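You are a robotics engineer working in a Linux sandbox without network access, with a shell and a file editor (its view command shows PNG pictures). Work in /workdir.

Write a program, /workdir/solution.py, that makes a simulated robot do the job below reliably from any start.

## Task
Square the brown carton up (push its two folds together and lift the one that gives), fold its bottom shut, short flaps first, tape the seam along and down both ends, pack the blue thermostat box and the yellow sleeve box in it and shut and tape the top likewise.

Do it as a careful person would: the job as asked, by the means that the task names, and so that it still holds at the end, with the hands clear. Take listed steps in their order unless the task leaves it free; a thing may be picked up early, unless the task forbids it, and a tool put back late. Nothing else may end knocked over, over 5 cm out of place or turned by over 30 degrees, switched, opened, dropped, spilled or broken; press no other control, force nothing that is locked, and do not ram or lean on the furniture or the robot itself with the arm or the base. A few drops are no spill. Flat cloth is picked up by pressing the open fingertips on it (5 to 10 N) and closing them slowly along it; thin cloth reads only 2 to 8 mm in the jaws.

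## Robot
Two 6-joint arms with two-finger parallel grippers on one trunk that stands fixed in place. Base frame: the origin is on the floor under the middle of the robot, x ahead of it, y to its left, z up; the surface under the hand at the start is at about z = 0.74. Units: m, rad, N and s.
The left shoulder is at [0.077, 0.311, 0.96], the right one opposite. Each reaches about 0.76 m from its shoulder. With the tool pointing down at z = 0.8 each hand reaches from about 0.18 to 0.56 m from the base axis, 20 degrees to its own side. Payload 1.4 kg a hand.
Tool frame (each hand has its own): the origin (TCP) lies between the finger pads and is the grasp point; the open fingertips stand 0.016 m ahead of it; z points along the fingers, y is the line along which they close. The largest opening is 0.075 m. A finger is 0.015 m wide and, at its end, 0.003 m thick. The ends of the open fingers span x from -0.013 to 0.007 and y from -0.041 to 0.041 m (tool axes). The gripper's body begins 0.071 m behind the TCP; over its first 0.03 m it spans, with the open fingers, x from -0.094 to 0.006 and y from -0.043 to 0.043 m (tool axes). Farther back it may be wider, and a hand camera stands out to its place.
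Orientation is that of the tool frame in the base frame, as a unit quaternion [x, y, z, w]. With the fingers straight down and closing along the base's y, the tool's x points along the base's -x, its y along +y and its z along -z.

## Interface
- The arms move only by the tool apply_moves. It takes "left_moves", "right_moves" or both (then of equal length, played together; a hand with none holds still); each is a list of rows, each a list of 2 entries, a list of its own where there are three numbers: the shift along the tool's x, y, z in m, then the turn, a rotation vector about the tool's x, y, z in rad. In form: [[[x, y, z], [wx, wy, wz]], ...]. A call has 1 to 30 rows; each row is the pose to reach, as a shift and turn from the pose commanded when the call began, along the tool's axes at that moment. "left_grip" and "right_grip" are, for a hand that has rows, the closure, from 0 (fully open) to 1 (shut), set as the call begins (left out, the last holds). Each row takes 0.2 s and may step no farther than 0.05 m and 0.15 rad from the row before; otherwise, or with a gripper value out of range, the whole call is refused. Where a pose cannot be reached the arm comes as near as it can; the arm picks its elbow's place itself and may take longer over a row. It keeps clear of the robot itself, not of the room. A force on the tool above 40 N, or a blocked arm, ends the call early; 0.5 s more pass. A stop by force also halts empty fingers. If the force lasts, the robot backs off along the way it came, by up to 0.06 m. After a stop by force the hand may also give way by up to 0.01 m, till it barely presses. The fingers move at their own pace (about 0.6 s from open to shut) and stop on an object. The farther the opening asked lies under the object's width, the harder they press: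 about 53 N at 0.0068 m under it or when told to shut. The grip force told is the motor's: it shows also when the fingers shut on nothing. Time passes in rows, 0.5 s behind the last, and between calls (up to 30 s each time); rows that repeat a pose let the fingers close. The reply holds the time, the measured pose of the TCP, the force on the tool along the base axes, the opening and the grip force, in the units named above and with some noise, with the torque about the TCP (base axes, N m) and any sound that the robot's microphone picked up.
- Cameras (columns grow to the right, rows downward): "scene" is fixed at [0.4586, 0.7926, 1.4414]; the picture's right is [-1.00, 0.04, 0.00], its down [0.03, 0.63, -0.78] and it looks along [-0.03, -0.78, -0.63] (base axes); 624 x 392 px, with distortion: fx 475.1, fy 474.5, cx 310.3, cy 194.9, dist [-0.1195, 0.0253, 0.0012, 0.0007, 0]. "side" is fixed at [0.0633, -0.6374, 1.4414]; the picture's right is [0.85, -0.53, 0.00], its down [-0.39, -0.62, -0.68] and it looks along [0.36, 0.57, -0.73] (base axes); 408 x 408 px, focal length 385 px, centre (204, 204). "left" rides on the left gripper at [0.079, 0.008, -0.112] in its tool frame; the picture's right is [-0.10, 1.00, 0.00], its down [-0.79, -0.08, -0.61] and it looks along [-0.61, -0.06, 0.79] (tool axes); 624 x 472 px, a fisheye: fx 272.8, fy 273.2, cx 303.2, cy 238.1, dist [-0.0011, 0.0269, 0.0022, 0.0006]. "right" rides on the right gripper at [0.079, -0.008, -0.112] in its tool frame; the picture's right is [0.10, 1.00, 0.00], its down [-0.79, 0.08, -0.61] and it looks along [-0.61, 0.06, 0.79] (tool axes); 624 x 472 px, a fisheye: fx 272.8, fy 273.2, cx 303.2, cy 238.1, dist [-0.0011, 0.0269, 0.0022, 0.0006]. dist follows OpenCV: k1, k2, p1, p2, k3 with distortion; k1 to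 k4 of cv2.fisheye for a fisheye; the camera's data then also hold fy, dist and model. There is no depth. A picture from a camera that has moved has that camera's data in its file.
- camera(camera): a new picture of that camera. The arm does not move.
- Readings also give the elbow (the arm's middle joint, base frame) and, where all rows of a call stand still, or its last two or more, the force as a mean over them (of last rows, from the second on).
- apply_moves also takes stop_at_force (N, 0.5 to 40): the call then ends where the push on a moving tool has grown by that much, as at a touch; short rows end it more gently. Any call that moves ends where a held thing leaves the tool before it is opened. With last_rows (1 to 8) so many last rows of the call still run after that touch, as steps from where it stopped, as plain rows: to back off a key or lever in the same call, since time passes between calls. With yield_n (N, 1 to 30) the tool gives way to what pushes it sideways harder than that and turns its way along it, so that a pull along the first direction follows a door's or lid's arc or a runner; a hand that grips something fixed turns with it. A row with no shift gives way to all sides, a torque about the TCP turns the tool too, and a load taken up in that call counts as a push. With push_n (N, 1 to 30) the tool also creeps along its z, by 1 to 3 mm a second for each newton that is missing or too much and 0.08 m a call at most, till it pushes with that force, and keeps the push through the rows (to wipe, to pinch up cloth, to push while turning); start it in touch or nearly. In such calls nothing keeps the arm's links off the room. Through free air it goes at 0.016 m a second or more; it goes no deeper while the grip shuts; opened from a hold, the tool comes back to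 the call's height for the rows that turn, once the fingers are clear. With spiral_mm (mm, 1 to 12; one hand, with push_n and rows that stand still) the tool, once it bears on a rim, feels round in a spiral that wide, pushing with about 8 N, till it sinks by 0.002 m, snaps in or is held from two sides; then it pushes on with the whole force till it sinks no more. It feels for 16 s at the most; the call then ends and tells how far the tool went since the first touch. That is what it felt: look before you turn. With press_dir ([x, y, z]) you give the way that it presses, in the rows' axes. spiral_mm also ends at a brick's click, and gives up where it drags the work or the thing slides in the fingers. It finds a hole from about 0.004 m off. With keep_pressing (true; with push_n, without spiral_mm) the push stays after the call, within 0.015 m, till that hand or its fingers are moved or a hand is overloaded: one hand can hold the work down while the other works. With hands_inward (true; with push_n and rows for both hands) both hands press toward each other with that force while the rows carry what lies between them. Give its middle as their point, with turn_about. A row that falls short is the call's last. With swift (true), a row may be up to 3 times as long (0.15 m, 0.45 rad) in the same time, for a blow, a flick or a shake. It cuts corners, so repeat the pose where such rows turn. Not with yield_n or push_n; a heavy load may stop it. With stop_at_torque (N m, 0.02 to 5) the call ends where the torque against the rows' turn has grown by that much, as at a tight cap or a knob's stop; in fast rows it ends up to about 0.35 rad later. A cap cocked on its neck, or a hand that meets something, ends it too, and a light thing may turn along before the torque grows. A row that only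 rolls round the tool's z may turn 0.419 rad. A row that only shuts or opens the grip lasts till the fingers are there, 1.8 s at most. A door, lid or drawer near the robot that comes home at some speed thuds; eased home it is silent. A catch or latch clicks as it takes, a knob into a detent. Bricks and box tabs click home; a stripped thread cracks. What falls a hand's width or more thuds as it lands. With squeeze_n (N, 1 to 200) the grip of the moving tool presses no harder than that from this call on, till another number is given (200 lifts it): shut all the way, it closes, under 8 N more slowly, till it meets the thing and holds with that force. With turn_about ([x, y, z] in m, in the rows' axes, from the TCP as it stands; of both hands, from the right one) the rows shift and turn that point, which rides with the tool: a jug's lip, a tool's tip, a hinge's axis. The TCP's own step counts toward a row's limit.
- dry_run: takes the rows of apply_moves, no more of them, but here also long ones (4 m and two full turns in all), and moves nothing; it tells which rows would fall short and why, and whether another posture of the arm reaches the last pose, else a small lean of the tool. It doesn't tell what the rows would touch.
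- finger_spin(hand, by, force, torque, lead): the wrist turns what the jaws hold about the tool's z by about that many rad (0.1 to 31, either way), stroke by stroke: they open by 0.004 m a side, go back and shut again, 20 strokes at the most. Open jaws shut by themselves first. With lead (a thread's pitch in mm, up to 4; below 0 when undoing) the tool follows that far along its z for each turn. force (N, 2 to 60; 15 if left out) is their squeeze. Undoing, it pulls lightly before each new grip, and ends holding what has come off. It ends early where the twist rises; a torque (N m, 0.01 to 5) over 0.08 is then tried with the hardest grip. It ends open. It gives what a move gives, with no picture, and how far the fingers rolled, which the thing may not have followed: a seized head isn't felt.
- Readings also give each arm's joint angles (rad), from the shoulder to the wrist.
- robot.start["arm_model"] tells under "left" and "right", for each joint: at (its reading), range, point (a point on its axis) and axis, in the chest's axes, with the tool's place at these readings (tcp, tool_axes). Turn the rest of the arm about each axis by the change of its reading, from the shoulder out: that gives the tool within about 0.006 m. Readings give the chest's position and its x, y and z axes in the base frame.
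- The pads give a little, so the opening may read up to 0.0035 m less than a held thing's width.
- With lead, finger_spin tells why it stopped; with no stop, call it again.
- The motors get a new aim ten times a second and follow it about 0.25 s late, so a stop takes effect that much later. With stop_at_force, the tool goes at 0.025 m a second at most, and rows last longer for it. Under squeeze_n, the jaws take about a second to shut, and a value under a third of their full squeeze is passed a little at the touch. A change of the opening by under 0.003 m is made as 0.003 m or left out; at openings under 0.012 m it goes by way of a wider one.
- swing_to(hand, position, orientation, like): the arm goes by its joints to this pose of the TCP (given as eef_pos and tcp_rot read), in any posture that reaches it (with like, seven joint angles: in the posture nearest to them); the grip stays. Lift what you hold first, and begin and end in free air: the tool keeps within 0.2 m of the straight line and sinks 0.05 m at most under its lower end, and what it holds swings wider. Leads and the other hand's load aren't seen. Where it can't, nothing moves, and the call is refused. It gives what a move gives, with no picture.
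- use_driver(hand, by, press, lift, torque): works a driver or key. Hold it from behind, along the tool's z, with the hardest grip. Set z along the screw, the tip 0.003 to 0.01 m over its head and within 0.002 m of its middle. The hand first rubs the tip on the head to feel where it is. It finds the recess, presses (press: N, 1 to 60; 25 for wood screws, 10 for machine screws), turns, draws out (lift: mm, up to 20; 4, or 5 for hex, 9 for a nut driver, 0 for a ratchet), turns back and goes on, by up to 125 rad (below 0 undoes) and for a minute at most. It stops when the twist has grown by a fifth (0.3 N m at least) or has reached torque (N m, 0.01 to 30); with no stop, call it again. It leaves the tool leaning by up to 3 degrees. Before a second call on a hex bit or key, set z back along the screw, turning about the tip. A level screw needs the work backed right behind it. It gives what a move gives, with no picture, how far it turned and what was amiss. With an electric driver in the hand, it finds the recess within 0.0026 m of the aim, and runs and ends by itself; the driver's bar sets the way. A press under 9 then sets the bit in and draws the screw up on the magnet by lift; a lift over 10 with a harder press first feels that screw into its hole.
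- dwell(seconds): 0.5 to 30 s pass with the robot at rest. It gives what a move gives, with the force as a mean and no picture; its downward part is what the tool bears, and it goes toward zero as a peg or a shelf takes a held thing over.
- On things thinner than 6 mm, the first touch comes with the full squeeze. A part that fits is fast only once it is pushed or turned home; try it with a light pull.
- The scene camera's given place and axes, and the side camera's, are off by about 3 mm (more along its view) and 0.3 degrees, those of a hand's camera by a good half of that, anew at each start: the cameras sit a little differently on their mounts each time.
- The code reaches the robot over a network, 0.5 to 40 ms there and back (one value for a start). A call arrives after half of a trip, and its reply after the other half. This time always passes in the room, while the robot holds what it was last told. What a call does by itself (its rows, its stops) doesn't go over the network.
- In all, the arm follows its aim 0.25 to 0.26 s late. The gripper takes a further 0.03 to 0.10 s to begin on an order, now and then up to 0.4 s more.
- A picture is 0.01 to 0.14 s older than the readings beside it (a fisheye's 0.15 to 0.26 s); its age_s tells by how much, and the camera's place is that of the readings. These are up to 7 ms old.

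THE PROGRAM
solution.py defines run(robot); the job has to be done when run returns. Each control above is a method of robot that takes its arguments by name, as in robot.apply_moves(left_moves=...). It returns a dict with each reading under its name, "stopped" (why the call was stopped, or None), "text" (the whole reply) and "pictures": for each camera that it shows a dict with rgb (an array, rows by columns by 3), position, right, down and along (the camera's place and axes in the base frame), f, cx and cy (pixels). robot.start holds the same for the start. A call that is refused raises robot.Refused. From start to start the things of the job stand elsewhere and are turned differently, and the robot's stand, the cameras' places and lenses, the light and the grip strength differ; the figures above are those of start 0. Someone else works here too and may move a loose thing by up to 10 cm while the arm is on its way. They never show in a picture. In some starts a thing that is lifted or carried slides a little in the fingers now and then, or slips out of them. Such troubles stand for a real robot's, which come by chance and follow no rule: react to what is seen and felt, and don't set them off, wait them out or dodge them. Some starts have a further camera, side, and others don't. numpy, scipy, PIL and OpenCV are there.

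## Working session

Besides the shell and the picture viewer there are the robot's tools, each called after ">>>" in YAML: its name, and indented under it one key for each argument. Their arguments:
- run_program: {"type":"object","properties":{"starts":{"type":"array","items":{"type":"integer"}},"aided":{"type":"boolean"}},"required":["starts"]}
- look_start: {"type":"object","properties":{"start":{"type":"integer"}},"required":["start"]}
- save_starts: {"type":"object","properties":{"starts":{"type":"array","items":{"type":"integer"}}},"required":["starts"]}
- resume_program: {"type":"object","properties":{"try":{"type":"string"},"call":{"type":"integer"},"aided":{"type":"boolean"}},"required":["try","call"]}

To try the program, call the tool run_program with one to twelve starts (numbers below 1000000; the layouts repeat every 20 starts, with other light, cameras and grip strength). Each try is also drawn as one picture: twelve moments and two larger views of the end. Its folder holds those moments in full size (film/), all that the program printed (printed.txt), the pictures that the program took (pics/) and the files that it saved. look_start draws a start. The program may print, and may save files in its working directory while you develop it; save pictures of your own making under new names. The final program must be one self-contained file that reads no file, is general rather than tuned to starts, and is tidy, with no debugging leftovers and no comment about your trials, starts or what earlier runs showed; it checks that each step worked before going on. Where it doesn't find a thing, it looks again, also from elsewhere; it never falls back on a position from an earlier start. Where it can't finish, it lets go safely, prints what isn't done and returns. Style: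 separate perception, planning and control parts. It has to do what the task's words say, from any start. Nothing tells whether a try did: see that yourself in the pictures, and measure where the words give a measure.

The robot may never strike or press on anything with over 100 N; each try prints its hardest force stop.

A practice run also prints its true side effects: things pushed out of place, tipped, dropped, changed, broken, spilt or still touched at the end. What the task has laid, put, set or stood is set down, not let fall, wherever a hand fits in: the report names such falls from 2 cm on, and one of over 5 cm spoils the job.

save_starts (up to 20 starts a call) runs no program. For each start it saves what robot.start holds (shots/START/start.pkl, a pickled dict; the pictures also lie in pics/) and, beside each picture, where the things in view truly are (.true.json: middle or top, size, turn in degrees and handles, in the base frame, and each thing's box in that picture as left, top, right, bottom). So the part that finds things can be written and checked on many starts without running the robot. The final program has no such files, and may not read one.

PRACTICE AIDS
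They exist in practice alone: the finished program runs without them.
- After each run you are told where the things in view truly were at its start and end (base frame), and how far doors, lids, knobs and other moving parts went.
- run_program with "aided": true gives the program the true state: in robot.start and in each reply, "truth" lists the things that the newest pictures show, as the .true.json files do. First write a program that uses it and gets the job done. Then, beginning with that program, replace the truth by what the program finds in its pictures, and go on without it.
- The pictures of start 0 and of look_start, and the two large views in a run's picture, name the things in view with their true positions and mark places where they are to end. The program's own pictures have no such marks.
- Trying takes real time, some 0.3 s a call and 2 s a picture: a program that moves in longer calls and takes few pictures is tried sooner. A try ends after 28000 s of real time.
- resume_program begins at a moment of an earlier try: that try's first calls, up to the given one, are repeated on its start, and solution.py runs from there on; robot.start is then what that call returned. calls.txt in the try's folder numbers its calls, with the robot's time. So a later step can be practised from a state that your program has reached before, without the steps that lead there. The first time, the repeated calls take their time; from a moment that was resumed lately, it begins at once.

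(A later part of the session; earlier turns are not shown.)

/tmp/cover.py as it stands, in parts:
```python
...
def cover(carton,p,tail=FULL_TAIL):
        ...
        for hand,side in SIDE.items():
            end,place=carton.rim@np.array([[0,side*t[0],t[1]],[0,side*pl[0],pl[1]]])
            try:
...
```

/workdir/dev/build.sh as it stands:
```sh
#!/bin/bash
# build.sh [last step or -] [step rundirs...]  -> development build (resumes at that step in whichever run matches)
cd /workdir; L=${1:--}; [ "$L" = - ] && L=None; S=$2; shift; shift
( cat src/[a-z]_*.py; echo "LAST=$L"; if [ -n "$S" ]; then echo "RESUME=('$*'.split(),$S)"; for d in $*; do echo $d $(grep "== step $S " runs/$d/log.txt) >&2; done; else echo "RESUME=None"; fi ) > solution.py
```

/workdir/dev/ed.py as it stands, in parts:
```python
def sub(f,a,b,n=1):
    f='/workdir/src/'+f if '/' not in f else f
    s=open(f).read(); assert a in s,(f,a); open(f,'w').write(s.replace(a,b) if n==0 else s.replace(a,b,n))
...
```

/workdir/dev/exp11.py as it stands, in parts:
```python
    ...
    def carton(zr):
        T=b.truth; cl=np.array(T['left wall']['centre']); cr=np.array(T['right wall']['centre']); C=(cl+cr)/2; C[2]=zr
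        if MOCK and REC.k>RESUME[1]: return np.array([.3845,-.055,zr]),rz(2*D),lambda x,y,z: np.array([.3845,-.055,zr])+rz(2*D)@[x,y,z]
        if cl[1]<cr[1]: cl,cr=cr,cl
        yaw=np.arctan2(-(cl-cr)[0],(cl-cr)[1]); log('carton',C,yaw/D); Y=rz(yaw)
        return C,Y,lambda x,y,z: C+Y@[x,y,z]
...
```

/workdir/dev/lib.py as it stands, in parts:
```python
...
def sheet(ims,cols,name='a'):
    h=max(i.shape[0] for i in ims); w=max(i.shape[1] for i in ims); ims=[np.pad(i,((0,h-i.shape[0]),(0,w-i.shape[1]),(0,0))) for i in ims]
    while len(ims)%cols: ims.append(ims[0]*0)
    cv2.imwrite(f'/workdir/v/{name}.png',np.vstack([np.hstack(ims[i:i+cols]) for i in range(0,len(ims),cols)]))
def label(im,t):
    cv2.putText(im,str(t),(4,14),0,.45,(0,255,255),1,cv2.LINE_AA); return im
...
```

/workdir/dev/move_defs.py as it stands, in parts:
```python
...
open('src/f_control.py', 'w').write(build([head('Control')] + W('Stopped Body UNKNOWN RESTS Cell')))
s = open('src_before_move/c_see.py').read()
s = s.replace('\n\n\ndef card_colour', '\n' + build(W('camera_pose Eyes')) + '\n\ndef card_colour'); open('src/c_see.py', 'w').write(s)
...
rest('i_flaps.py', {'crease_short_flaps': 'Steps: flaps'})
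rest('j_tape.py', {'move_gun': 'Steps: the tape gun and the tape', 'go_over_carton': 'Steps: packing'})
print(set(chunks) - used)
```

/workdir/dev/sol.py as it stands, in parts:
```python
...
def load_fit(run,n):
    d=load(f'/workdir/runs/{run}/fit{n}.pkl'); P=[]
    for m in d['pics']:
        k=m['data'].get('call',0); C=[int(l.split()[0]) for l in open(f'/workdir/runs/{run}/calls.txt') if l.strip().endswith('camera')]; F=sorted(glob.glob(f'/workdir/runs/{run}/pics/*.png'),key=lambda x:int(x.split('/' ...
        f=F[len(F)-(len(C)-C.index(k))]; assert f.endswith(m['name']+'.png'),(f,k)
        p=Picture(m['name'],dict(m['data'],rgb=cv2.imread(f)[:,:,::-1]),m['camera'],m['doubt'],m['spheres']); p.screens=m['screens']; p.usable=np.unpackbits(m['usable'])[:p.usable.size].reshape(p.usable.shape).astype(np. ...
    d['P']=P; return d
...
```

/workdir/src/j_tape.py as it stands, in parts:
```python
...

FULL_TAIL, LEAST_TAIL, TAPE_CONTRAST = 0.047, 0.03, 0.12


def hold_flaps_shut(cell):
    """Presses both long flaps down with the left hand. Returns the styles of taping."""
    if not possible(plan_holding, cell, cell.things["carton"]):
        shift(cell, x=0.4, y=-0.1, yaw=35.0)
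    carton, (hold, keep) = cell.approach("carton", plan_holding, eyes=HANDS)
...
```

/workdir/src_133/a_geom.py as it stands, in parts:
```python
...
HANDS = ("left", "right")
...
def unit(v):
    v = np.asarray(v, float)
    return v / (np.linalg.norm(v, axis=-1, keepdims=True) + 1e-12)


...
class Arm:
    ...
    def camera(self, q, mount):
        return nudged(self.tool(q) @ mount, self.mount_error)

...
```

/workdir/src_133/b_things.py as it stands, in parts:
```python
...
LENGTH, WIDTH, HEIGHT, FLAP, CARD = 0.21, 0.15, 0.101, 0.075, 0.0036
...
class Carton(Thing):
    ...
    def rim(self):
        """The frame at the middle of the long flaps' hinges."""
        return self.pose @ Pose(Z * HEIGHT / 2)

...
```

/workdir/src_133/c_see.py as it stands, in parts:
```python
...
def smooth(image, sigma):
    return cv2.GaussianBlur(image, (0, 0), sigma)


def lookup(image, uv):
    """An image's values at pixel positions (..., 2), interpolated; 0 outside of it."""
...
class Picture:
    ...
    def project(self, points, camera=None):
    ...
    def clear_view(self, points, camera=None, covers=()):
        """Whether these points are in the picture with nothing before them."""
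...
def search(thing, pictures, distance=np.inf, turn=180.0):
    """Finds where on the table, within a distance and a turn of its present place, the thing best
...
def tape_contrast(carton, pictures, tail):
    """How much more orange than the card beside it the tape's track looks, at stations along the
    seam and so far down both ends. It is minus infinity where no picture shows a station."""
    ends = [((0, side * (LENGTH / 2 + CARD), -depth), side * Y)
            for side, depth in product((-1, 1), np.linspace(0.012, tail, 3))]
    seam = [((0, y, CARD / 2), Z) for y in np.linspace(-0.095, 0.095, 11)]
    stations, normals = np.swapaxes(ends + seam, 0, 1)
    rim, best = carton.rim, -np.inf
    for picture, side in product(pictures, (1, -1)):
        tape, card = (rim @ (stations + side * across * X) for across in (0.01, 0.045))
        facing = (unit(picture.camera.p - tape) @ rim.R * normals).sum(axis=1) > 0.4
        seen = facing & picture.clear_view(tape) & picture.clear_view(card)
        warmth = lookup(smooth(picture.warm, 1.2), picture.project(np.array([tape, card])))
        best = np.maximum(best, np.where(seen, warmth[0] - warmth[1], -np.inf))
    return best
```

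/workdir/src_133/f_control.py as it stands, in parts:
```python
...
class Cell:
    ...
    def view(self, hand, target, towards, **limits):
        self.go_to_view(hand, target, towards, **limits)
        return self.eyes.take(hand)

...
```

```bash
cd /workdir && sed -n 62,70p src/j_tape.py && python3 - <<'EOF'
exec(open('dev/ed.py').read())
sub('j_tape.py','''FULL_TAIL, LEAST_TAIL, TAPE_CONTRAST = 0.047, 0.03, 0.12
''','''FULL_TAIL, LEAST_TAIL, TAPE_CONTRAST = 0.047, 0.03, 0.12

# Looks at the tape, in the rim's frame: at what, from where and how far aside it may appear.
TAPE_VIEWS = [((0, LENGTH / 2, -0.03), (0, 0.4, -0.13), 0.65),
              ((0, LENGTH / 2, -0.03), (0, 0.22, 0.2), 0.65),
              ((0, 0.02, 0), (-0.12, 0.12, 0.2), 0.4)]
''')
s=open('/tmp/cover.py').read()
s=s.replace("V={'r1'","V={'m1':((0.02,0),(0.12,.2,-.12),15,.4),'m2':((0.03,0),(0.15,.2,-.08),15,.4),'m3':((0.04,0),(0.1,.2,-.15),15,.5)}\nW={'r1'").replace("[0,side*pl[0],pl[1]]","[pl[2],side*pl[0],pl[1]]")
open('/tmp/cover2.py','w').write(s)
EOF
dev/build.sh - ; dev/sp < /tmp/cover2.py
```

```text
        if cell.things["tape gun"].base.near(place, allowed, 10):
            return
        move_gun(cell, place)
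    raise Trouble("the tape gun is not back in its place")


FULL_TAIL, LEAST_TAIL, TAPE_CONTRAST = 0.047, 0.03, 0.12


131_start6035 10
   m1  l ...|22211112222|... [-0.16  0.15  0.19] r ...|22222222222|... [-0.19 -0.12  0.18]
   m2  l ...|12222222222|... [-0.08  0.19  0.18] r ...|22222222222|... [-0.14 -0.2   0.17]
   m3  l ...|22211112222|... [-0.16  0.15  0.19] r ...|12222222222|... [-0.2  -0.1   0.21]
131_start6035 15
   m1  l ...|11222222222|... [-0.12  0.14  0.22] r ...|12222222222|... [-0.16 -0.13  0.21]
   m2  l ...|22222222222|... [-0.11  0.16  0.2 ] r ...|22222......|... [-0.11 -0.16  0.2 ]
   m3  l ...|11222222222|... [-0.12  0.14  0.22] r ...|12222222222|... [-0.16 -0.13  0.21]
131_start6009 10
   m1  l ...|22211112222|... [-0.16  0.14  0.19] r ...|22222211...|... [-0.14 -0.16  0.21]
   m2  l ...|12222222222|... [-0.07  0.19  0.18] r ...|22222211...|... [-0.14 -0.16  0.21]
   m3  l ...|22211112222|... [-0.16  0.14  0.19] r ...|22222222222|... [-0.18 -0.1   0.19]
131_start6009 15
   m1  l ...|12222222222|... [-0.08  0.13  0.22] r ...|22222222222|... [-0.14 -0.11  0.23]
   m2  l ...|12222222222|... [-0.08  0.13  0.22] r ...|11111222222|... [-0.07 -0.17  0.22]
   m3  l ...|22222222222|... [-0.16  0.09  0.19] r ...|11111222222|... [-0.18 -0.09  0.19]
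132_start6044 10
   m1  l ...|22222222222|... [-0.11  0.12  0.19] r ...|22222222221|... [-0.12 -0.07  0.2 ]
   m2  l ...|22222222222|... [-0.11  0.14  0.2 ] r ...|22222222222|... [-0.13 -0.14  0.26]
   m3  l ...|22222222222|... [-0.11  0.12  0.19] r ...|2222222222.|... [-0.18 -0.1   0.19]
132_start6044 15
   m1  l ...|22222222222|... [-0.08  0.17  0.21] r ...|22222222222|... [-0.14 -0.14  0.18]
   m2  l ...|22222222222|... [-0.08  0.17  0.21] r ...|22222222222|... [-0.1  -0.15  0.24]
   m3  l ...|22222222222|... [-0.14  0.14  0.15] r ...|22222222222|... [-0.15 -0.1   0.23]
132_start6046 10
   m1  l ...|22221111222|... [-0.16  0.14  0.19] r ...|22222222222|... [-0.17 -0.13  0.17]
   m2  l ...|11222222222|... [-0.08  0.19  0.17] r ..2|22222222222|... [-0.11 -0.2   0.17]
   m3  l ...|22221111222|... [-0.16  0.14  0.19] r ...|11222222222|... [-0.18 -0.11  0.21]
132_start6046 15
   m1  l ...|.1222222222|... [-0.08  0.13  0.22] r ...|22222222222|... [-0.18 -0.13  0.21]
   m2  l ...|.1222222222|... [-0.08  0.13  0.22] r ...|22211222222|... [-0.1  -0.15  0.22]
   m3  l ...|22222222222|... [-0.16  0.1   0.19] r ...|22222222221|... [-0.18 -0.12  0.21]
130_start6027 10
   m1  l ...|22221122222|... [-0.14  0.15  0.19] r ...|11122222222|... [-0.17 -0.1   0.2 ]
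   m2  l ...|12222222222|... [-0.06  0.19  0.18] r ...|22222222222|... [-0.14 -0.17  0.27]
   m3  l ...|22222222222|... [-0.17  0.08  0.17] r ...|11122222221|... [-0.17 -0.1   0.2 ]
130_start6027 15
   m1  l ...|12222222222|... [-0.09  0.12  0.22] r ...|22222222222|... [-0.15 -0.14  0.2 ]
   m2  l ...|12222222222|... [-0.09  0.12  0.22] r ...|11111222222|... [-0.08 -0.16  0.21]
   m3  l ...|22222221111|... [-0.15  0.13  0.23] r ...|22222222222|... [-0.16 -0.1   0.23]
```

```bash
cd /workdir && dev/build.sh 10
```

```text
(no output)
```

>>> run_program:
  starts: [7005,7007,5015]
  aided: true

```text
start 7005: the program ran to its end; ended at 431 s after 255 calls; force stops 0; side effects: none; picture: runs/134_start7005/film.png
truly, at the start (base frame, m): brown carton middle [0.305, -0.254, 0.742], turned -86.0 degrees; blue thermostat box middle [0.45, -0.064, 0.76], turned 109.0 degrees; brown carton inside top [0.261, -0.257, 0.818], turned -86.0 degrees; yellow sleeve box middle [0.444, 0.124, 0.76], turned 3.0 degrees; brown carton left wall middle [0.303, -0.224, 0.748], turned to 2.0 degrees (shut 90.0, open 0.0); brown carton left bottom flap middle [0.218, -0.23, 0.748], turned to 0.0 degrees (shut 90.0, open 0.0); brown carton left top flap middle [0.388, -0.217, 0.748], turned to 0.0 degrees (shut 90.0, open 0.0); brown carton front bottom flap middle [0.217, -0.26, 0.742], turned to 0.0 degrees (shut 90.0, open 0.0); brown carton front top flap middle [0.394, -0.247, 0.742], turned to 0.0 degrees (shut 90.0, open 0.0); brown carton back wall middle [0.316, -0.403, 0.751], turned to 178.0 degrees (shut 90.0, open 0.0); brown carton back bottom flap middle [0.228, -0.41, 0.751], turned to 0.0 degrees (shut 90.0, open 0.0); brown carton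 back top flap middle [0.405, -0.397, 0.751], turned to 0.0 degrees (shut 90.0, open 0.0); brown carton right wall middle [0.318, -0.433, 0.744], turned to 2.0 degrees (shut 90.0, open 0.0); brown carton right bottom flap middle [0.234, -0.439, 0.744], turned to -0.0 degrees (shut 90.0, open 0.0); leaflet middle [0.653, -0.277, 0.873], turned -96.0 degrees; red tape gun middle [0.374, -0.629, 0.769], turned 21.0 degrees
truly, at the end (base frame, m): brown carton middle [0.329, -0.154, 0.866], turned -52.0 degrees; blue thermostat box middle [0.332, 0.203, 0.76], turned 180.0 degrees; brown carton inside top [0.389, -0.107, 0.911], turned -52.0 degrees; yellow sleeve box middle [0.497, 0.204, 0.76], turned 1.0 degrees; brown carton left bottom flap middle [0.347, -0.053, 0.913], turned to 89.8 degrees (shut 90.0, open 0.0); brown carton left wall middle [0.324, -0.023, 0.866], turned to 89.6 degrees (shut 90.0, open 0.0); brown carton back bottom flap middle [0.42, -0.084, 0.917], turned to 90.0 degrees (shut 90.0, open 0.0); brown carton front bottom flap middle [0.359, -0.131, 0.917], turned to 90.1 degrees (shut 90.0, open 0.0); brown carton back wall middle [0.45, -0.06, 0.866], turned to 90.4 degrees (shut 90.0, open 0.0); brown carton right wall middle [0.455, -0.192, 0.866], turned to 89.6 degrees (shut 90.0, open 0.0); brown carton right bottom flap middle [0.432, -0.161, 0.913], turned to 89.8 degrees (shut 90.0, open 0.0); leaflet middle [0.653, -0.277, 0.873], turned -96.0 degrees; brown carton left top flap middle [0.324, -0.023, 0.782], turned to 0.3 degrees (shut 90.0, open 0.0); brown carton back top flap middle [0.45, -0.061, 0.778], turned to 0.9 degrees (shut 90.0, open 0.0); brown carton right top flap middle [0.455, -0.191, 0.782], turned to 0.6 degrees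 (shut 90.0, open 0.0); brown carton front top flap middle [0.33, -0.154, 0.778], turned to 1.5 degrees (shut 90.0, open 0.0)
truly, parts that move: brown carton left wall turns from 90 (shut) to 0 (open) degrees: 2 at the start, 2 to 131 on the way, 89.6 at the end; brown carton left bottom flap turns from 90 (shut) to 0 (open) degrees: 0 at the start, 0 to 100.3 on the way, 89.8 at the end; brown carton left top flap turns from 90 (shut) to 0 (open) degrees: 0 at the start, 0 to 0.5 on the way, 0.3 at the end; brown carton front bottom flap turns from 90 (shut) to 0 (open) degrees: 0 at the start, -1.5 to 90.1 on the way, 90.1 at the end; brown carton front top flap turns from 90 (shut) to 0 (open) degrees: 0 at the start, -1.5 to 4.9 on the way, 1.5 at the end; brown carton back wall turns from 90 (shut) to 0 (open) degrees: 178 at the start, 49 to 178 on the way, 90.4 at the end; brown carton back bottom flap turns from 90 (shut) to 0 (open) degrees: 0 at the start, -21.4 to 90 on the way, 90 at the end; brown carton back top flap turns from 90 (shut) to 0 (open) degrees: 0 at the start, 0 to 5 on the way, 0.9 at the end

start 7007: the program ran to its end; ended at 503 s after 303 calls; force stops 0; side effects: none; picture: runs/134_start7007/film.png
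truly, at the start (base frame, m): brown carton middle [0.381, -0.248, 0.742], turned -60.0 degrees; blue thermostat box middle [0.63, -0.067, 0.76], turned -34.0 degrees; brown carton inside top [0.342, -0.271, 0.818], turned -60.0 degrees; yellow sleeve box middle [0.441, -0.027, 0.76], turned 6.0 degrees; brown carton left bottom flap middle [0.292, -0.265, 0.748], turned to 0.0 degrees (shut 90.0, open 0.0); brown carton front bottom flap middle [0.304, -0.293, 0.742], turned to 0.0 degrees (shut 90.0, open 0.0); brown carton left wall middle [0.365, -0.222, 0.748], turned to 2.0 degrees (shut 90.0, open 0.0); brown carton back bottom flap middle [0.379, -0.423, 0.751], turned to 0.0 degrees (shut 90.0, open 0.0); brown carton left top flap middle [0.439, -0.18, 0.748], turned to 0.0 degrees (shut 90.0, open 0.0); brown carton front top flap middle [0.457, -0.204, 0.742], turned to 0.0 degrees (shut 90.0, open 0.0); brown carton back wall middle [0.456, -0.378, 0.751], turned to 178.0 degrees (shut 90.0, open 0.0); brown carton right bottom flap middle [0.397, -0.447, 0.744], turned to -0.0 degrees (shut 90.0, open 0.0); brown carton right wall middle [0.471, -0.404, 0.744], turned to 2.0 degrees (shut 90.0, open 0.0); brown carton back top flap middle [0.533, -0.334, 0.751], turned to 0.0 degrees (shut 90.0, open 0.0)
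truly, at the end (base frame, m): brown carton middle [0.33, -0.159, 0.866], turned -51.0 degrees; blue thermostat box middle [0.333, 0.206, 0.76], turned 1.0 degrees; brown carton inside top [0.39, -0.11, 0.911], turned -51.0 degrees; yellow sleeve box middle [0.491, 0.205, 0.76], turned 1.0 degrees; brown carton front bottom flap middle [0.36, -0.135, 0.917], turned to 90.3 degrees (shut 90.0, open 0.0); brown carton left bottom flap middle [0.346, -0.058, 0.913], turned to 90.0 degrees (shut 90.0, open 0.0); brown carton right bottom flap middle [0.434, -0.164, 0.913], turned to 90.0 degrees (shut 90.0, open 0.0); brown carton back bottom flap middle [0.42, -0.086, 0.917], turned to 90.3 degrees (shut 90.0, open 0.0); brown carton right wall middle [0.458, -0.193, 0.866], turned to 89.6 degrees (shut 90.0, open 0.0); brown carton left wall middle [0.322, -0.028, 0.866], turned to 89.6 degrees (shut 90.0, open 0.0); brown carton back wall middle [0.45, -0.062, 0.866], turned to 90.4 degrees (shut 90.0, open 0.0); brown carton front top flap middle [0.331, -0.159, 0.778], turned to 1.5 degrees (shut 90.0, open 0.0); brown carton left top flap middle [0.322, -0.028, 0.782], turned to 0.0 degrees (shut 90.0, open 0.0); brown carton right top flap middle [0.457, -0.193, 0.782], turned to 0.7 degrees (shut 90.0, open 0.0)
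truly, parts that move: brown carton left bottom flap turns from 90 (shut) to 0 (open) degrees: 0 at the start, 0 to 102 on the way, 90 at the end; brown carton front bottom flap turns from 90 (shut) to 0 (open) degrees: 0 at the start, 0 to 90.3 on the way, 90.3 at the end; brown carton left wall turns from 90 (shut) to 0 (open) degrees: 2 at the start, 2 to 132.5 on the way, 89.6 at the end; brown carton back bottom flap turns from 90 (shut) to 0 (open) degrees: 0 at the start, -24.2 to 90.3 on the way, 90.3 at the end; brown carton left top flap turns from 90 (shut) to 0 (open) degrees: 0 at the start, 0 to 0 on the way, 0 at the end; brown carton front top flap turns from 90 (shut) to 0 (open) degrees: 0 at the start, 0 to 4 on the way, 1.5 at the end; brown carton back wall turns from 90 (shut) to 0 (open) degrees: 178 at the start, 47.5 to 178 on the way, 90.4 at the end; brown carton right bottom flap turns from 90 (shut) to 0 (open) degrees: -0 at the start, -0 to 98.2 on the way, 90 at the end

start 5015: the program ran to its end; ended at 486 s after 293 calls; force stops 0; side effects: none; picture: runs/134_start5015/film.png
truly, at the start (base frame, m): brown carton middle [0.47, -0.241, 0.742], turned -89.0 degrees; blue thermostat box middle [0.514, -0.06, 0.76], turned 163.0 degrees; brown carton inside top [0.425, -0.242, 0.818], turned -89.0 degrees; yellow sleeve box middle [0.422, 0.086, 0.76], turned -17.0 degrees; brown carton front bottom flap middle [0.381, -0.242, 0.742], turned to 0.0 degrees (shut 90.0, open 0.0); brown carton back bottom flap middle [0.383, -0.392, 0.751], turned to 0.0 degrees (shut 90.0, open 0.0); brown carton left bottom flap middle [0.384, -0.212, 0.748], turned to 0.0 degrees (shut 90.0, open 0.0); brown carton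 right bottom flap middle [0.388, -0.422, 0.744], turned to -0.0 degrees (shut 90.0, open 0.0); brown carton left wall middle [0.469, -0.211, 0.748], turned to 2.0 degrees (shut 90.0, open 0.0); brown carton back wall middle [0.472, -0.391, 0.751], turned to 178.0 degrees (shut 90.0, open 0.0); brown carton left top flap middle [0.554, -0.209, 0.748], turned to 0.0 degrees (shut 90.0, open 0.0); brown carton front top flap middle [0.559, -0.239, 0.742], turned to 0.0 degrees (shut 90.0, open 0.0); brown carton back top flap middle [0.561, -0.389, 0.751], turned to 0.0 degrees (shut 90.0, open 0.0); red tape gun middle [0.46, -0.589, 0.769], turned -2.0 degrees; leaflet middle [0.72, -0.27, 0.873], turned -94.0 degrees
truly, at the end (base frame, m): brown carton middle [0.338, -0.159, 0.866], turned -51.0 degrees; blue thermostat box middle [0.495, 0.205, 0.76], turned -179.0 degrees; brown carton inside top [0.398, -0.111, 0.911], turned -51.0 degrees; yellow sleeve box middle [0.337, 0.203, 0.76], turned 0.0 degrees; brown carton right bottom flap middle [0.442, -0.165, 0.913], turned to 90.0 degrees (shut 90.0, open 0.0); brown carton back bottom flap middle [0.429, -0.087, 0.917], turned to 90.3 degrees (shut 90.0, open 0.0); brown carton front bottom flap middle [0.368, -0.135, 0.917], turned to 90.3 degrees (shut 90.0, open 0.0); brown carton right wall middle [0.466, -0.194, 0.866], turned to 89.6 degrees (shut 90.0, open 0.0); brown carton left wall middle [0.331, -0.028, 0.866], turned to 89.6 degrees (shut 90.0, open 0.0); brown carton left bottom flap middle [0.355, -0.058, 0.913], turned to 90.0 degrees (shut 90.0, open 0.0); brown carton back wall middle [0.458, -0.063, 0.866], turned to 90.4 degrees (shut 90.0, open 0.0); brown carton left top flap middle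 [0.331, -0.028, 0.782], turned to 0.1 degrees (shut 90.0, open 0.0); brown carton right top flap middle [0.465, -0.194, 0.782], turned to 0.8 degrees (shut 90.0, open 0.0); brown carton back top flap middle [0.457, -0.064, 0.778], turned to 2.0 degrees (shut 90.0, open 0.0); brown carton front top flap middle [0.339, -0.159, 0.778], turned to 0.8 degrees (shut 90.0, open 0.0); leaflet middle [0.72, -0.27, 0.873], turned -94.0 degrees
truly, parts that move: brown carton front bottom flap turns from 90 (shut) to 0 (open) degrees: 0 at the start, -1.5 to 90.3 on the way, 90.3 at the end; brown carton back bottom flap turns from 90 (shut) to 0 (open) degrees: 0 at the start, -24 to 90.3 on the way, 90.3 at the end; brown carton left bottom flap turns from 90 (shut) to 0 (open) degrees: 0 at the start, 0 to 102.3 on the way, 90 at the end; brown carton right bottom flap turns from 90 (shut) to 0 (open) degrees: -0 at the start, -0 to 97.8 on the way, 90 at the end; brown carton left wall turns from 90 (shut) to 0 (open) degrees: 2 at the start, 2 to 132.6 on the way, 89.6 at the end; brown carton back wall turns from 90 (shut) to 0 (open) degrees: 178 at the start, 47.4 to 178 on the way, 90.4 at the end; brown carton left top flap turns from 90 (shut) to 0 (open) degrees: 0 at the start, 0 to 0.1 on the way, 0.1 at the end; brown carton front top flap turns from 90 (shut) to 0 (open) degrees: 0 at the start, -0.1 to 4.8 on the way, 0.8 at the end
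Trying again: the tape does not stick all along.
```

```bash
cd /workdir && for s in 7005 7007 5015; do echo $s; cat runs/134_start$s/printed.txt; grep -B1 "^tape" runs/134_start$s/log.txt | cut -c1-220; done
```

```text
7005
# [246] fit38 carton q=0.90 le80/83 ri70/81 sc27/33 si26/29 x=0.391 y=-0.105 yaw=38 sway=0 sd1.9  n[2 1 0] f[ 1  3 -1] l[ 1  2 -1] r[ 2  3 -1] | bbf=90 fbf=90 lbf=90 lw=90 rbf=90
tape [ 60.  52.  49.  88.  86.  89.  66.  62.  55. -inf -inf  -1.  -3.  -5.  -4.  -4.  -4.]
--
# [252] fit39 carton q=0.91 le80/83 ri69/81 sc27/33 si25/28 le59/65 ri32/36 sc28/28 si15/15 x=0.390 y=-0.105 yaw=38 sway=1 sd1.4  n[2 1 0] f[ 1  3 -1] l[ 1  2 -1] r[ 2  3 -1] | bbf=90 fbf=90 lbf=90 lw=90 rbf=90
tape [61. 52. 48. 88. 86. 89. 78. 69. 73. 75. 76. 77. 77. 78. 78. 79. 79.]
7007
# [288] fit47 carton q=0.93 le74/80 ri79/81 sc31/35 si28/33 x=0.391 y=-0.109 yaw=38 sway=0 sd2.0  n[1 2 0] f[ 2  0 -1] l[ 3  3 -1] r[ 0  0 -1] | bbf=90 fbf=90 lbf=90 lw=90 rbf=90
tape [ 64.  62.  63.  89.  90.  91. -inf -inf -21. -21. -22. -23. -23. -21. -20. -19.  60.]
--
# [294] fit48 carton q=0.96 le76/80 ri80/82 sc30/34 si28/33 le61/61 ri37/37 sc61/64 si23/23 x=0.391 y=-0.110 yaw=39 sway=0 sd1.4  n[2 1 0] f[ 2  0 -1] l[ 3  2 -1] r[ 0  0 -1] | bbf=90 fbf=90 lbf=90 lw=90 rbf=90
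tape [64. 62. 62. 89. 90. 91. 61. 59. 58. 58. 56.  7. 17. 25. 32. 71. 72.]
--
# [300] fit49 carton q=0.96 le74/80 ri79/82 sc29/33 si27/32 le61/61 ri37/38 sc59/62 si23/23 le104/105 ri89/94 sc42/42 si18/18 x=0.392 y=-0.110 yaw=39 sway=-0 sd1.1  n[ 2  1 -1] f[2 0 0] l[ 4  1 -1] r[ 1 -1 -1] | bbf=90 f
tape [64. 62. 62. 89. 90. 91. 61. 59. 58. 58. 56. 40. 47. 51. 55. 71. 72.]
5015
Trying again: the tape does not stick all along.
# [257] fit41 carton q=0.92 le82/87 ri71/79 sc40/45 si24/25 x=0.396 y=-0.109 yaw=39 sway=0 sd1.9  n[-2  2  0] f[-2  2 -1] l[-2  2 -1] r[-3  1 -1] | bbf=90 fbf=90 lbf=90 lw=90 rbf=90
tape [ 52.  48.  52.  91.  92.  93.  -1.   7.  10. -14. -11.  -8.  -3.   2.   9.  15.  22.]
--
# [263] fit42 carton q=0.95 le83/87 ri72/79 sc40/45 si24/25 le59/59 ri38/38 sc21/21 si21/21 x=0.396 y=-0.110 yaw=39 sway=0 sd1.4  n[-2  1  0] f[-2  2 -1] l[-2  2 -1] r[-3  1 -1] | bbf=90 fbf=90 lbf=90 lw=90 rbf=90
tape [ 52.  49.  51.  91.  92.  92.  57.  64.  68. -14. -11.  -8.  -3.   2.   9.  15.  74.]
--
# [269] fit43 carton q=0.96 le78/82 ri72/79 sc40/45 si24/25 le59/60 ri38/38 sc21/21 si21/21 le103/108 ri90/91 sc24/24 si20/21 x=0.396 y=-0.110 yaw=39 sway=0 sd1.1  n[-2  1  0] f[-2  1 -1] l[-1  2 -1] r[-3  1 -1] | bbf=90
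tape [ 52.  49.  52.  91.  92.  92.  57.  64.  68. -12.  -1.  50.  30.  43.  52.  15.  74.]
--
# [284] fit45 carton q=0.98 le63/65 ri48/49 sc23/23 si23/24 x=0.394 y=-0.113 yaw=38 sway=1 sd2.9  n[-4 -2  1] f[-3 -2 -2] l[-3 -1 -1] r[-5 -3 -1] | bbf=90 fbf=90 lbf=90 lw=90 rbf=90
tape [ 36.  42.  50.  89.  89.  90.  -4.  -8. -14. -18. -20. -22. -25. -27. -inf -inf -inf]
--
# [290] fit46 carton q=0.96 le65/67 ri50/50 sc26/26 si24/25 le66/75 ri63/63 sc60/65 si27/27 x=0.394 y=-0.112 yaw=39 sway=1 sd1.5  n[-3 -1  0] f[-4  0 -1] l[-4 -1 -1] r[-4 -1 -1] | bbf=90 fbf=90 lbf=90 lw=90 rbf=90
tape [37. 44. 49. 89. 89. 90. 81. 81. 81. 81. 82. 81. 81. 80. 80. 78. 79.]
```

```bash
cd /workdir && cat > /tmp/tv.py <<'EOF'
import sys
ims=[]
for run,n in [(a.split(':')[0],int(a.split(':')[1])) for a in sys.argv[1:]]:
    d=load_fit(run,n); carton=d['thing']; rim=carton.rim
    st=np.array([(0,y,CARD/2) for y in np.linspace(-.095,.095,11)])
    for i,p in enumerate(d['P']):
        c=tape_contrast(carton,[p],FULL_TAIL)[6:]; print(i,p.name,np.round(c*100))
        if p.name in HANDS and i>3 or i==2:
            im=np.ascontiguousarray(p.rgb.astype(np.uint8))
            for a,col in ((.01,(0,255,0)),(-.01,(0,255,0)),(.045,(0,0,255)),(-.045,(0,0,255))):
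                P=rim@(st+a*X)
                for uv,ok in zip(p.project(P),p.clear_view(P)): cv2.circle(im,tuple(int(v) for v in uv),2,col if ok else (255,0,0),-1)
            ims.append(label(cv2.resize(im,(624,472)),f'{i} {p.name}'))
sheet(ims,3)
EOF
dev/sp 134_start5015:43 < /tmp/tv.py
```

```text
0 left [-inf -inf -inf -inf -inf -inf -inf -inf -inf -inf -inf]
1 right [-inf -inf -inf -inf -inf -inf -inf -inf -inf -inf -inf]
2 scene [ -1.   6.  11. -14. -11.  -8.  -3.   2.   8.  15.  22.]
3 side [-inf -inf -inf -20. -24. -23. -25. -28. -31. -34. -30.]
4 left [-inf -inf -inf -inf -inf -inf -inf -inf -inf -inf  74.]
5 right [ 57.  64.  68. -inf -inf -inf -inf -inf -inf -inf -inf]
6 scene [-inf -inf -inf -inf -inf -inf -inf -inf -inf -inf -inf]
7 side [ -5. -10. -15. -18. -22. -inf -inf -inf -inf -inf -inf]
8 left [-inf -inf -inf -inf -inf  50.  28.   1. -22. -29. -23.]
9 right [-inf -inf -16. -12.  -1.  15.  30.  43.  52. -inf -inf]
10 scene [-inf -inf -inf -inf -inf -inf -inf -inf -inf -inf -inf]
11 side [ -5.  -8. -16. -20. -23. -24. -26. -31. -inf -inf -inf]
```

View /workdir/v/a.png

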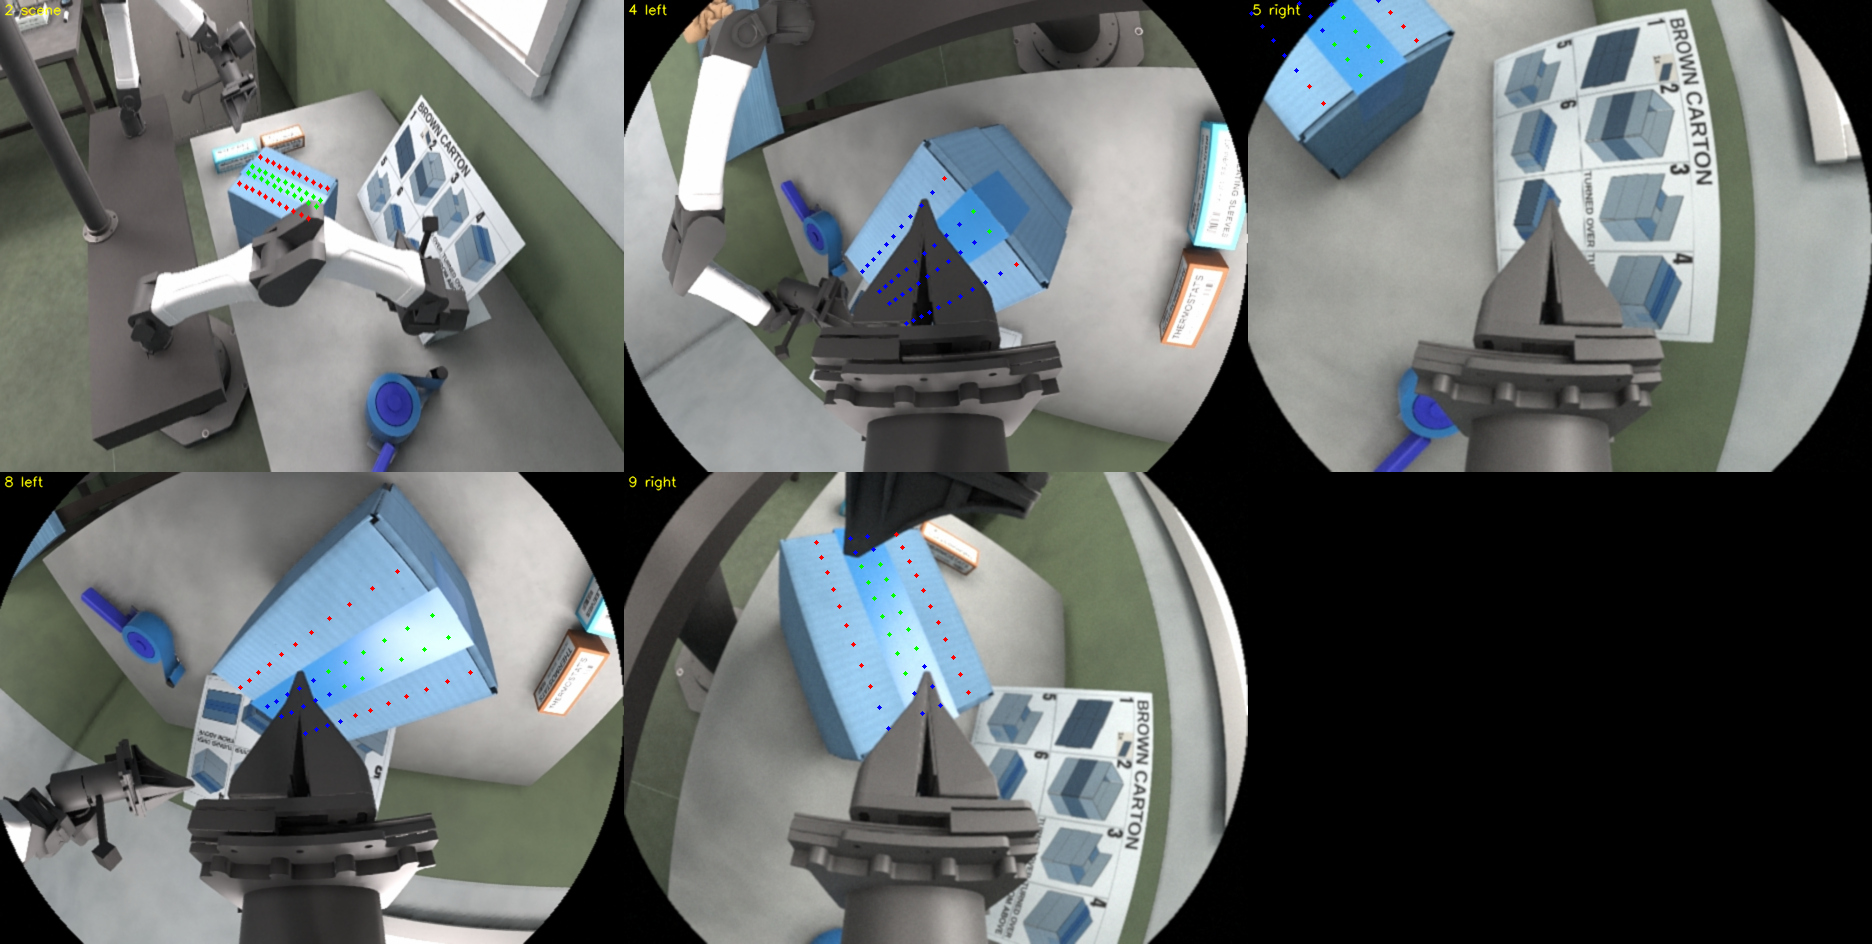

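```bash
cd /workdir && cat > /tmp/tg.py <<'EOF'
import re
T=[];N=[];cnt=0
for f in sorted(glob.glob('/workdir/runs/1[23]*_start*/log.txt'))[-60:]:
    L=open(f).read().split('\n'); run=f.split('/')[-2]
    for i,l in enumerate(L):
        if l.startswith('tape [') and not any(x.startswith('tape [') for x in L[i+1:i+7]):
            m=re.search(r'fit(\d+) carton',L[i-1])
            if not m: continue
            try: d=load_fit(run,int(m.group(1)))
            except Exception as e: continue
            carton=d['thing']
            if not carton.shut: continue
            rim=carton.rim; cnt+=1
            st=np.array([(0,y,CARD/2) for y in np.linspace(-.095,.095,11)])
            for p,side in product(d['P'],(1,-1)):
                W=smooth(p.warm,1.2); B=np.log(smooth(p.rgb.mean(-1),1.2)+4)
                for (a,b),out in (((.01,.045),T),((.036,.064),N)):
                    P=np.array([rim@(st+side*k*X) for k in (a,b)])
                    ok=((unit(p.camera.p-P[0])@rim.R)[:,2]>.4)&p.clear_view(P[0])&p.clear_view(P[1])
                    w=lookup(W,p.project(P)); g=lookup(B,p.project(P))
                    out+=list(np.c_[w[0]-w[1],g[0]-g[1]][ok])
T=np.array(T);N=np.array(N);print(cnt,len(T),len(N))
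np.save('/tmp/T.npy',T);np.save('/tmp/N.npy',N)
im=np.full((600,900,3),255,np.uint8)
xy=lambda w,g:(int(300+w*550),int(350-g*550))
for v in np.arange(-.5,1.1,.1):
    cv2.line(im,xy(v,-1),xy(v,1),(220,)*3 if abs(v)>.01 else (0,0,0));cv2.line(im,xy(-1,v),xy(2,v),(220,)*3 if abs(v)>.01 else (0,0,0))
for w,g in T: cv2.circle(im,xy(w,g),1,(0,0,255),-1)
for w,g in N: cv2.circle(im,xy(w,g),1,(255,0,0),-1)
cv2.imwrite('/workdir/v/a.png',im)
EOF
dev/sp < /tmp/tg.py
```

```text
55 3183 3222
```

View /workdir/v/a.png

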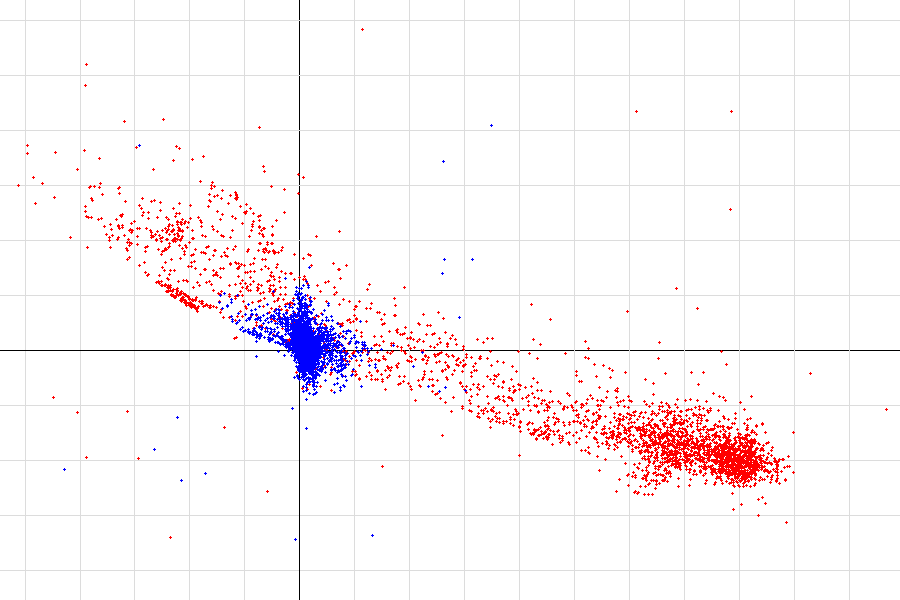

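```bash
cd /workdir && python3 - <<'EOF'
exec(open('dev/ed.py').read())
sub('c_see.py','''    """How much more orange than the card beside it the tape's track looks, at stations along the
    seam and so far down both ends. It is minus infinity where no picture shows a station."""''','''    """How much more orange (or on top, more glaring) the tape's track is than the card beside it,
    at stations along the seam and so far down both ends. Minus infinity where none is in view."""''')
sub('c_see.py','''        warmth = lookup(smooth(picture.warm, 1.2), picture.project(np.array([tape, card])))
        best = np.maximum(best, np.where(seen, warmth[0] - warmth[1], -np.inf))
''','''        uv = picture.project(np.array([tape, card]))
        warmer, lighter = (np.subtract(*lookup(smooth(layer, 1.2), uv))
                           for layer in (picture.warm, np.log(picture.rgb.mean(axis=-1) + 4)))
        glare = (lighter - warmer) / 2 * (normals @ Z)
        best = np.maximum(best, np.where(seen, np.maximum(warmer, glare), -np.inf))
''')
EOF
dev/build.sh - ; cat > /tmp/tg2.py <<'EOF'
import re
n=[0,0,0]
for f in sorted(glob.glob('/workdir/runs/1[123]*_start*/log.txt'))[-110:]:
    L=open(f).read().split('\n'); run=f.split('/')[-2]
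    for i,l in enumerate(L):
        if l.startswith('tape ['):
            m=re.search(r'fit(\d+) carton',L[i-1])
            if not m: continue
            try: d=load_fit(run,int(m.group(1)))
            except Exception as e: continue
            old=np.array(l[6:-1].split(),float); c=tape_contrast(d['thing'],d['P'],FULL_TAIL)*100
            n[0]+=1; n[1]+=(old>12).all(); n[2]+=(c>12).all()
            last=not any(x.startswith('tape [') for x in L[i+1:i+7])
            if last and not (old>12).all(): print(run,m.group(1),d['thing'].shut,'\n  ',np.nan_to_num(old,neginf=-99).astype(int),'\n  ',np.nan_to_num(c,neginf=-99).astype(int))
print(n)
EOF
dev/sp < /tmp/tg2.py | tail -60
```

```text
129_start6002 70 False 
   [  0   1  65   0   0  52  10   9   9  10 -30 -28  -3  10  13  13   6] 
   [  0   1  65   0   0  51  48  72  72  76  81 -16  -3  65  57  45  26]
129_start6009 95 False 
   [ 0  0 48  1  1 55  8 17 16 16  0  0  1 14 16 17 12] 
   [  0   0  48   0   0  55  40  72  78  76  84  94 132  65  62  47  18]
130_start6024 50 False 
   [ 1  2  0  1  1  1  3 10 13 13 30 54 68 11 10 10  7] 
   [ 1  1  0  1  1  1 40 45 50 80 80 71 67 47 42 12 13]
130_start6027 69 True 
   [67 62 61 89 89 90 85 82 55  6 66 80 70 73 77 76 75] 
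   [66 61 61 88 88 89 85 81 54  5 65 79 69 72 77 76 75]
130_start6027 71 True 
   [66 62 61 89 90 90 85 82 54  5 66 82 70 74 78 77 76] 
   [66 61 61 88 89 89 85 81 54  5 65 81 70 73 77 76 75]
131_start6031 91 False 
   [ 1  0  0  5 15  2  1  1  1 42 25 56 55 56 12 37 50] 
   [  7   9  50   5   1   2  41  35  52  43  33  64  67 132  21  74  34]
131_start6031 114 True 
   [77 69 62  0  0 41 81 77 73 74 73 73 70 69 68 65  8] 
   [76 68 61  0  0 41 80 76 73 73 72 72 70 69 67 65  9]
131_start6031 125 True 
   [69 69 60  0  1 71 84 77 74 83 89 69 68 68 67 68 10] 
   [69 68 60  0  1 70 83 77 73 83 88 69 68 68 67 68  9]
131_start6031 135 True 
   [69 63 58  1  1 60 79 77 80 83 80 67 67 68 66 67 10] 
   [69 63 58  1  1 60 79 77 80 83 80 66 66 67 66 66 11]
131_start6031 151 True 
   [70 65 61  1  0 64 79 78 85 84 79 67 68 67 67 68 10] 
   [70 64 61  1  0 64 79 77 84 84 78 66 67 67 67 67 10]
131_start6031 157 True 
   [ 67  61  59   1   3 -99  69  68  68  69  68  69  68  68  69  72   8] 
   [ 66  61  59   1   2 -99  69  68  67  68  68  69  68  67  69  71   8]
131_start6035 40 False 
   [ 1  1  0  2  2  2  2 11 12 12 46 40  3  6  3  5  2] 
   [ 0  0  0  1  2  1 41 63 69 66 74 64 53 71 77 65 17]
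134_start5015 43 True 
   [ 52  49  52  91  92  92  57  64  68 -12  -1  50  30  43  52  15  74] 
   [51 48 51 90 91 92 57 64 67 19 22 50 30 42 52 28 74]
[112, 67, 76]
```

```bash
cd /workdir && sed -i 's/p.rgb.astype(np.uint8))/p.rgb.astype(np.uint8)[:,:,::-1])/' /tmp/tv.py && dev/sp 130_start6027:69 < /tmp/tv.py; cat runs/130_start6027/printed.txt; grep "^tape\|^==\|^!!" runs/130_start6027/log.txt | tail -22 | cut -c1-150
```

```text
0 left [-inf -inf -inf -inf -inf -inf -inf -inf -inf -inf -inf]
1 right [-inf -inf -inf -inf -inf -inf -inf -inf -inf -inf -inf]
2 scene [81. 78. 11.  6. 66. 74. 70. 73. 73. 68. 64.]
3 side [18. 17. 14.  2.  7. 17. 16. 15. 14. 14. 15.]
4 left [ 85.  82.  55.   1.  22.  80. -inf -inf  77.  76.  75.]
5 right [45. 44. 46.  5. 14. 47. 45. 43. 44. 45. 47.]
6 scene [-inf -inf -inf -inf -inf -inf -inf -inf -inf -inf -inf]
7 side [ 16.  14. -inf -inf -inf -inf -inf -inf -inf -inf -inf]
Trying again: injected slip.
Trying again: the tape does not stick all along.
Trying again: injected slip.
!! INJECT gun right [ 0.494 -0.224  1.15 ]
!! retry injected slip
tape [67. 62. 61. 89. 89. 90. 81. 77. 10.  6. 67. 73. 70. 73. 73. 68. 64.]
tape [67. 62. 61. 89. 89. 90. 85. 82. 55.  6. 66. 80. 70. 73. 77. 76. 75.]
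!! retry the tape does not stick all along
tape [66. 62. 61. 88. 89. 90. 82. 76. 11.  6. 67. 75. 70. 74. 70. 68. 63.]
tape [66. 62. 61. 89. 90. 90. 85. 82. 54.  5. 66. 82. 70. 74. 78. 77. 76.]
tape [ 67.  64.  64.  90.  88.  87.  82.  79.  81.  82.  78.  76.  70.  75.  73. -20. -21.]
tape [67. 64. 64. 90. 88. 87. 85. 81. 81. 82. 81. 82. 79. 79. 80. 78. 74.]
== step 10 turn_over at call 480 t=804 real=1070
== step 11 pack at call 508 t=865 real=1135
== step 12 crease_short_flaps at call 544 t=926 real=1199
== step 13 fold_flaps at call 555 t=943 real=1216
== step 14 tape_seam at call 593 t=1011 real=1322
!! INJECT gun right [ 0.481 -0.233  1.075]
!! retry injected slip
!! overlook [(0.74, -0.75, -36, array([0.33, 0.34, 0.23, 0.18, 0.36, 0.32])), (0.62, -0.63, 135, array([ 0.35, -0.18,  0.31,  0.13,  0.35,  0.24])), (
tape [ 58.  54.  51.  88.  84.  78.  83.  81.  78.  79.  79.  76.  75.  72. 108. -20. -19.]
tape [ 57.  54.  50.  88.  84.  78.  86.  83.  80.  79.  79.  78.  76.  73. 107.  65.  66.]
== step 15 put_gun_back at call 768 t=1321 real=1778
== step 16 clear_hands at call 782 t=1348 real=1807
== step 17 end at call 784 t=1356 real=1812
```

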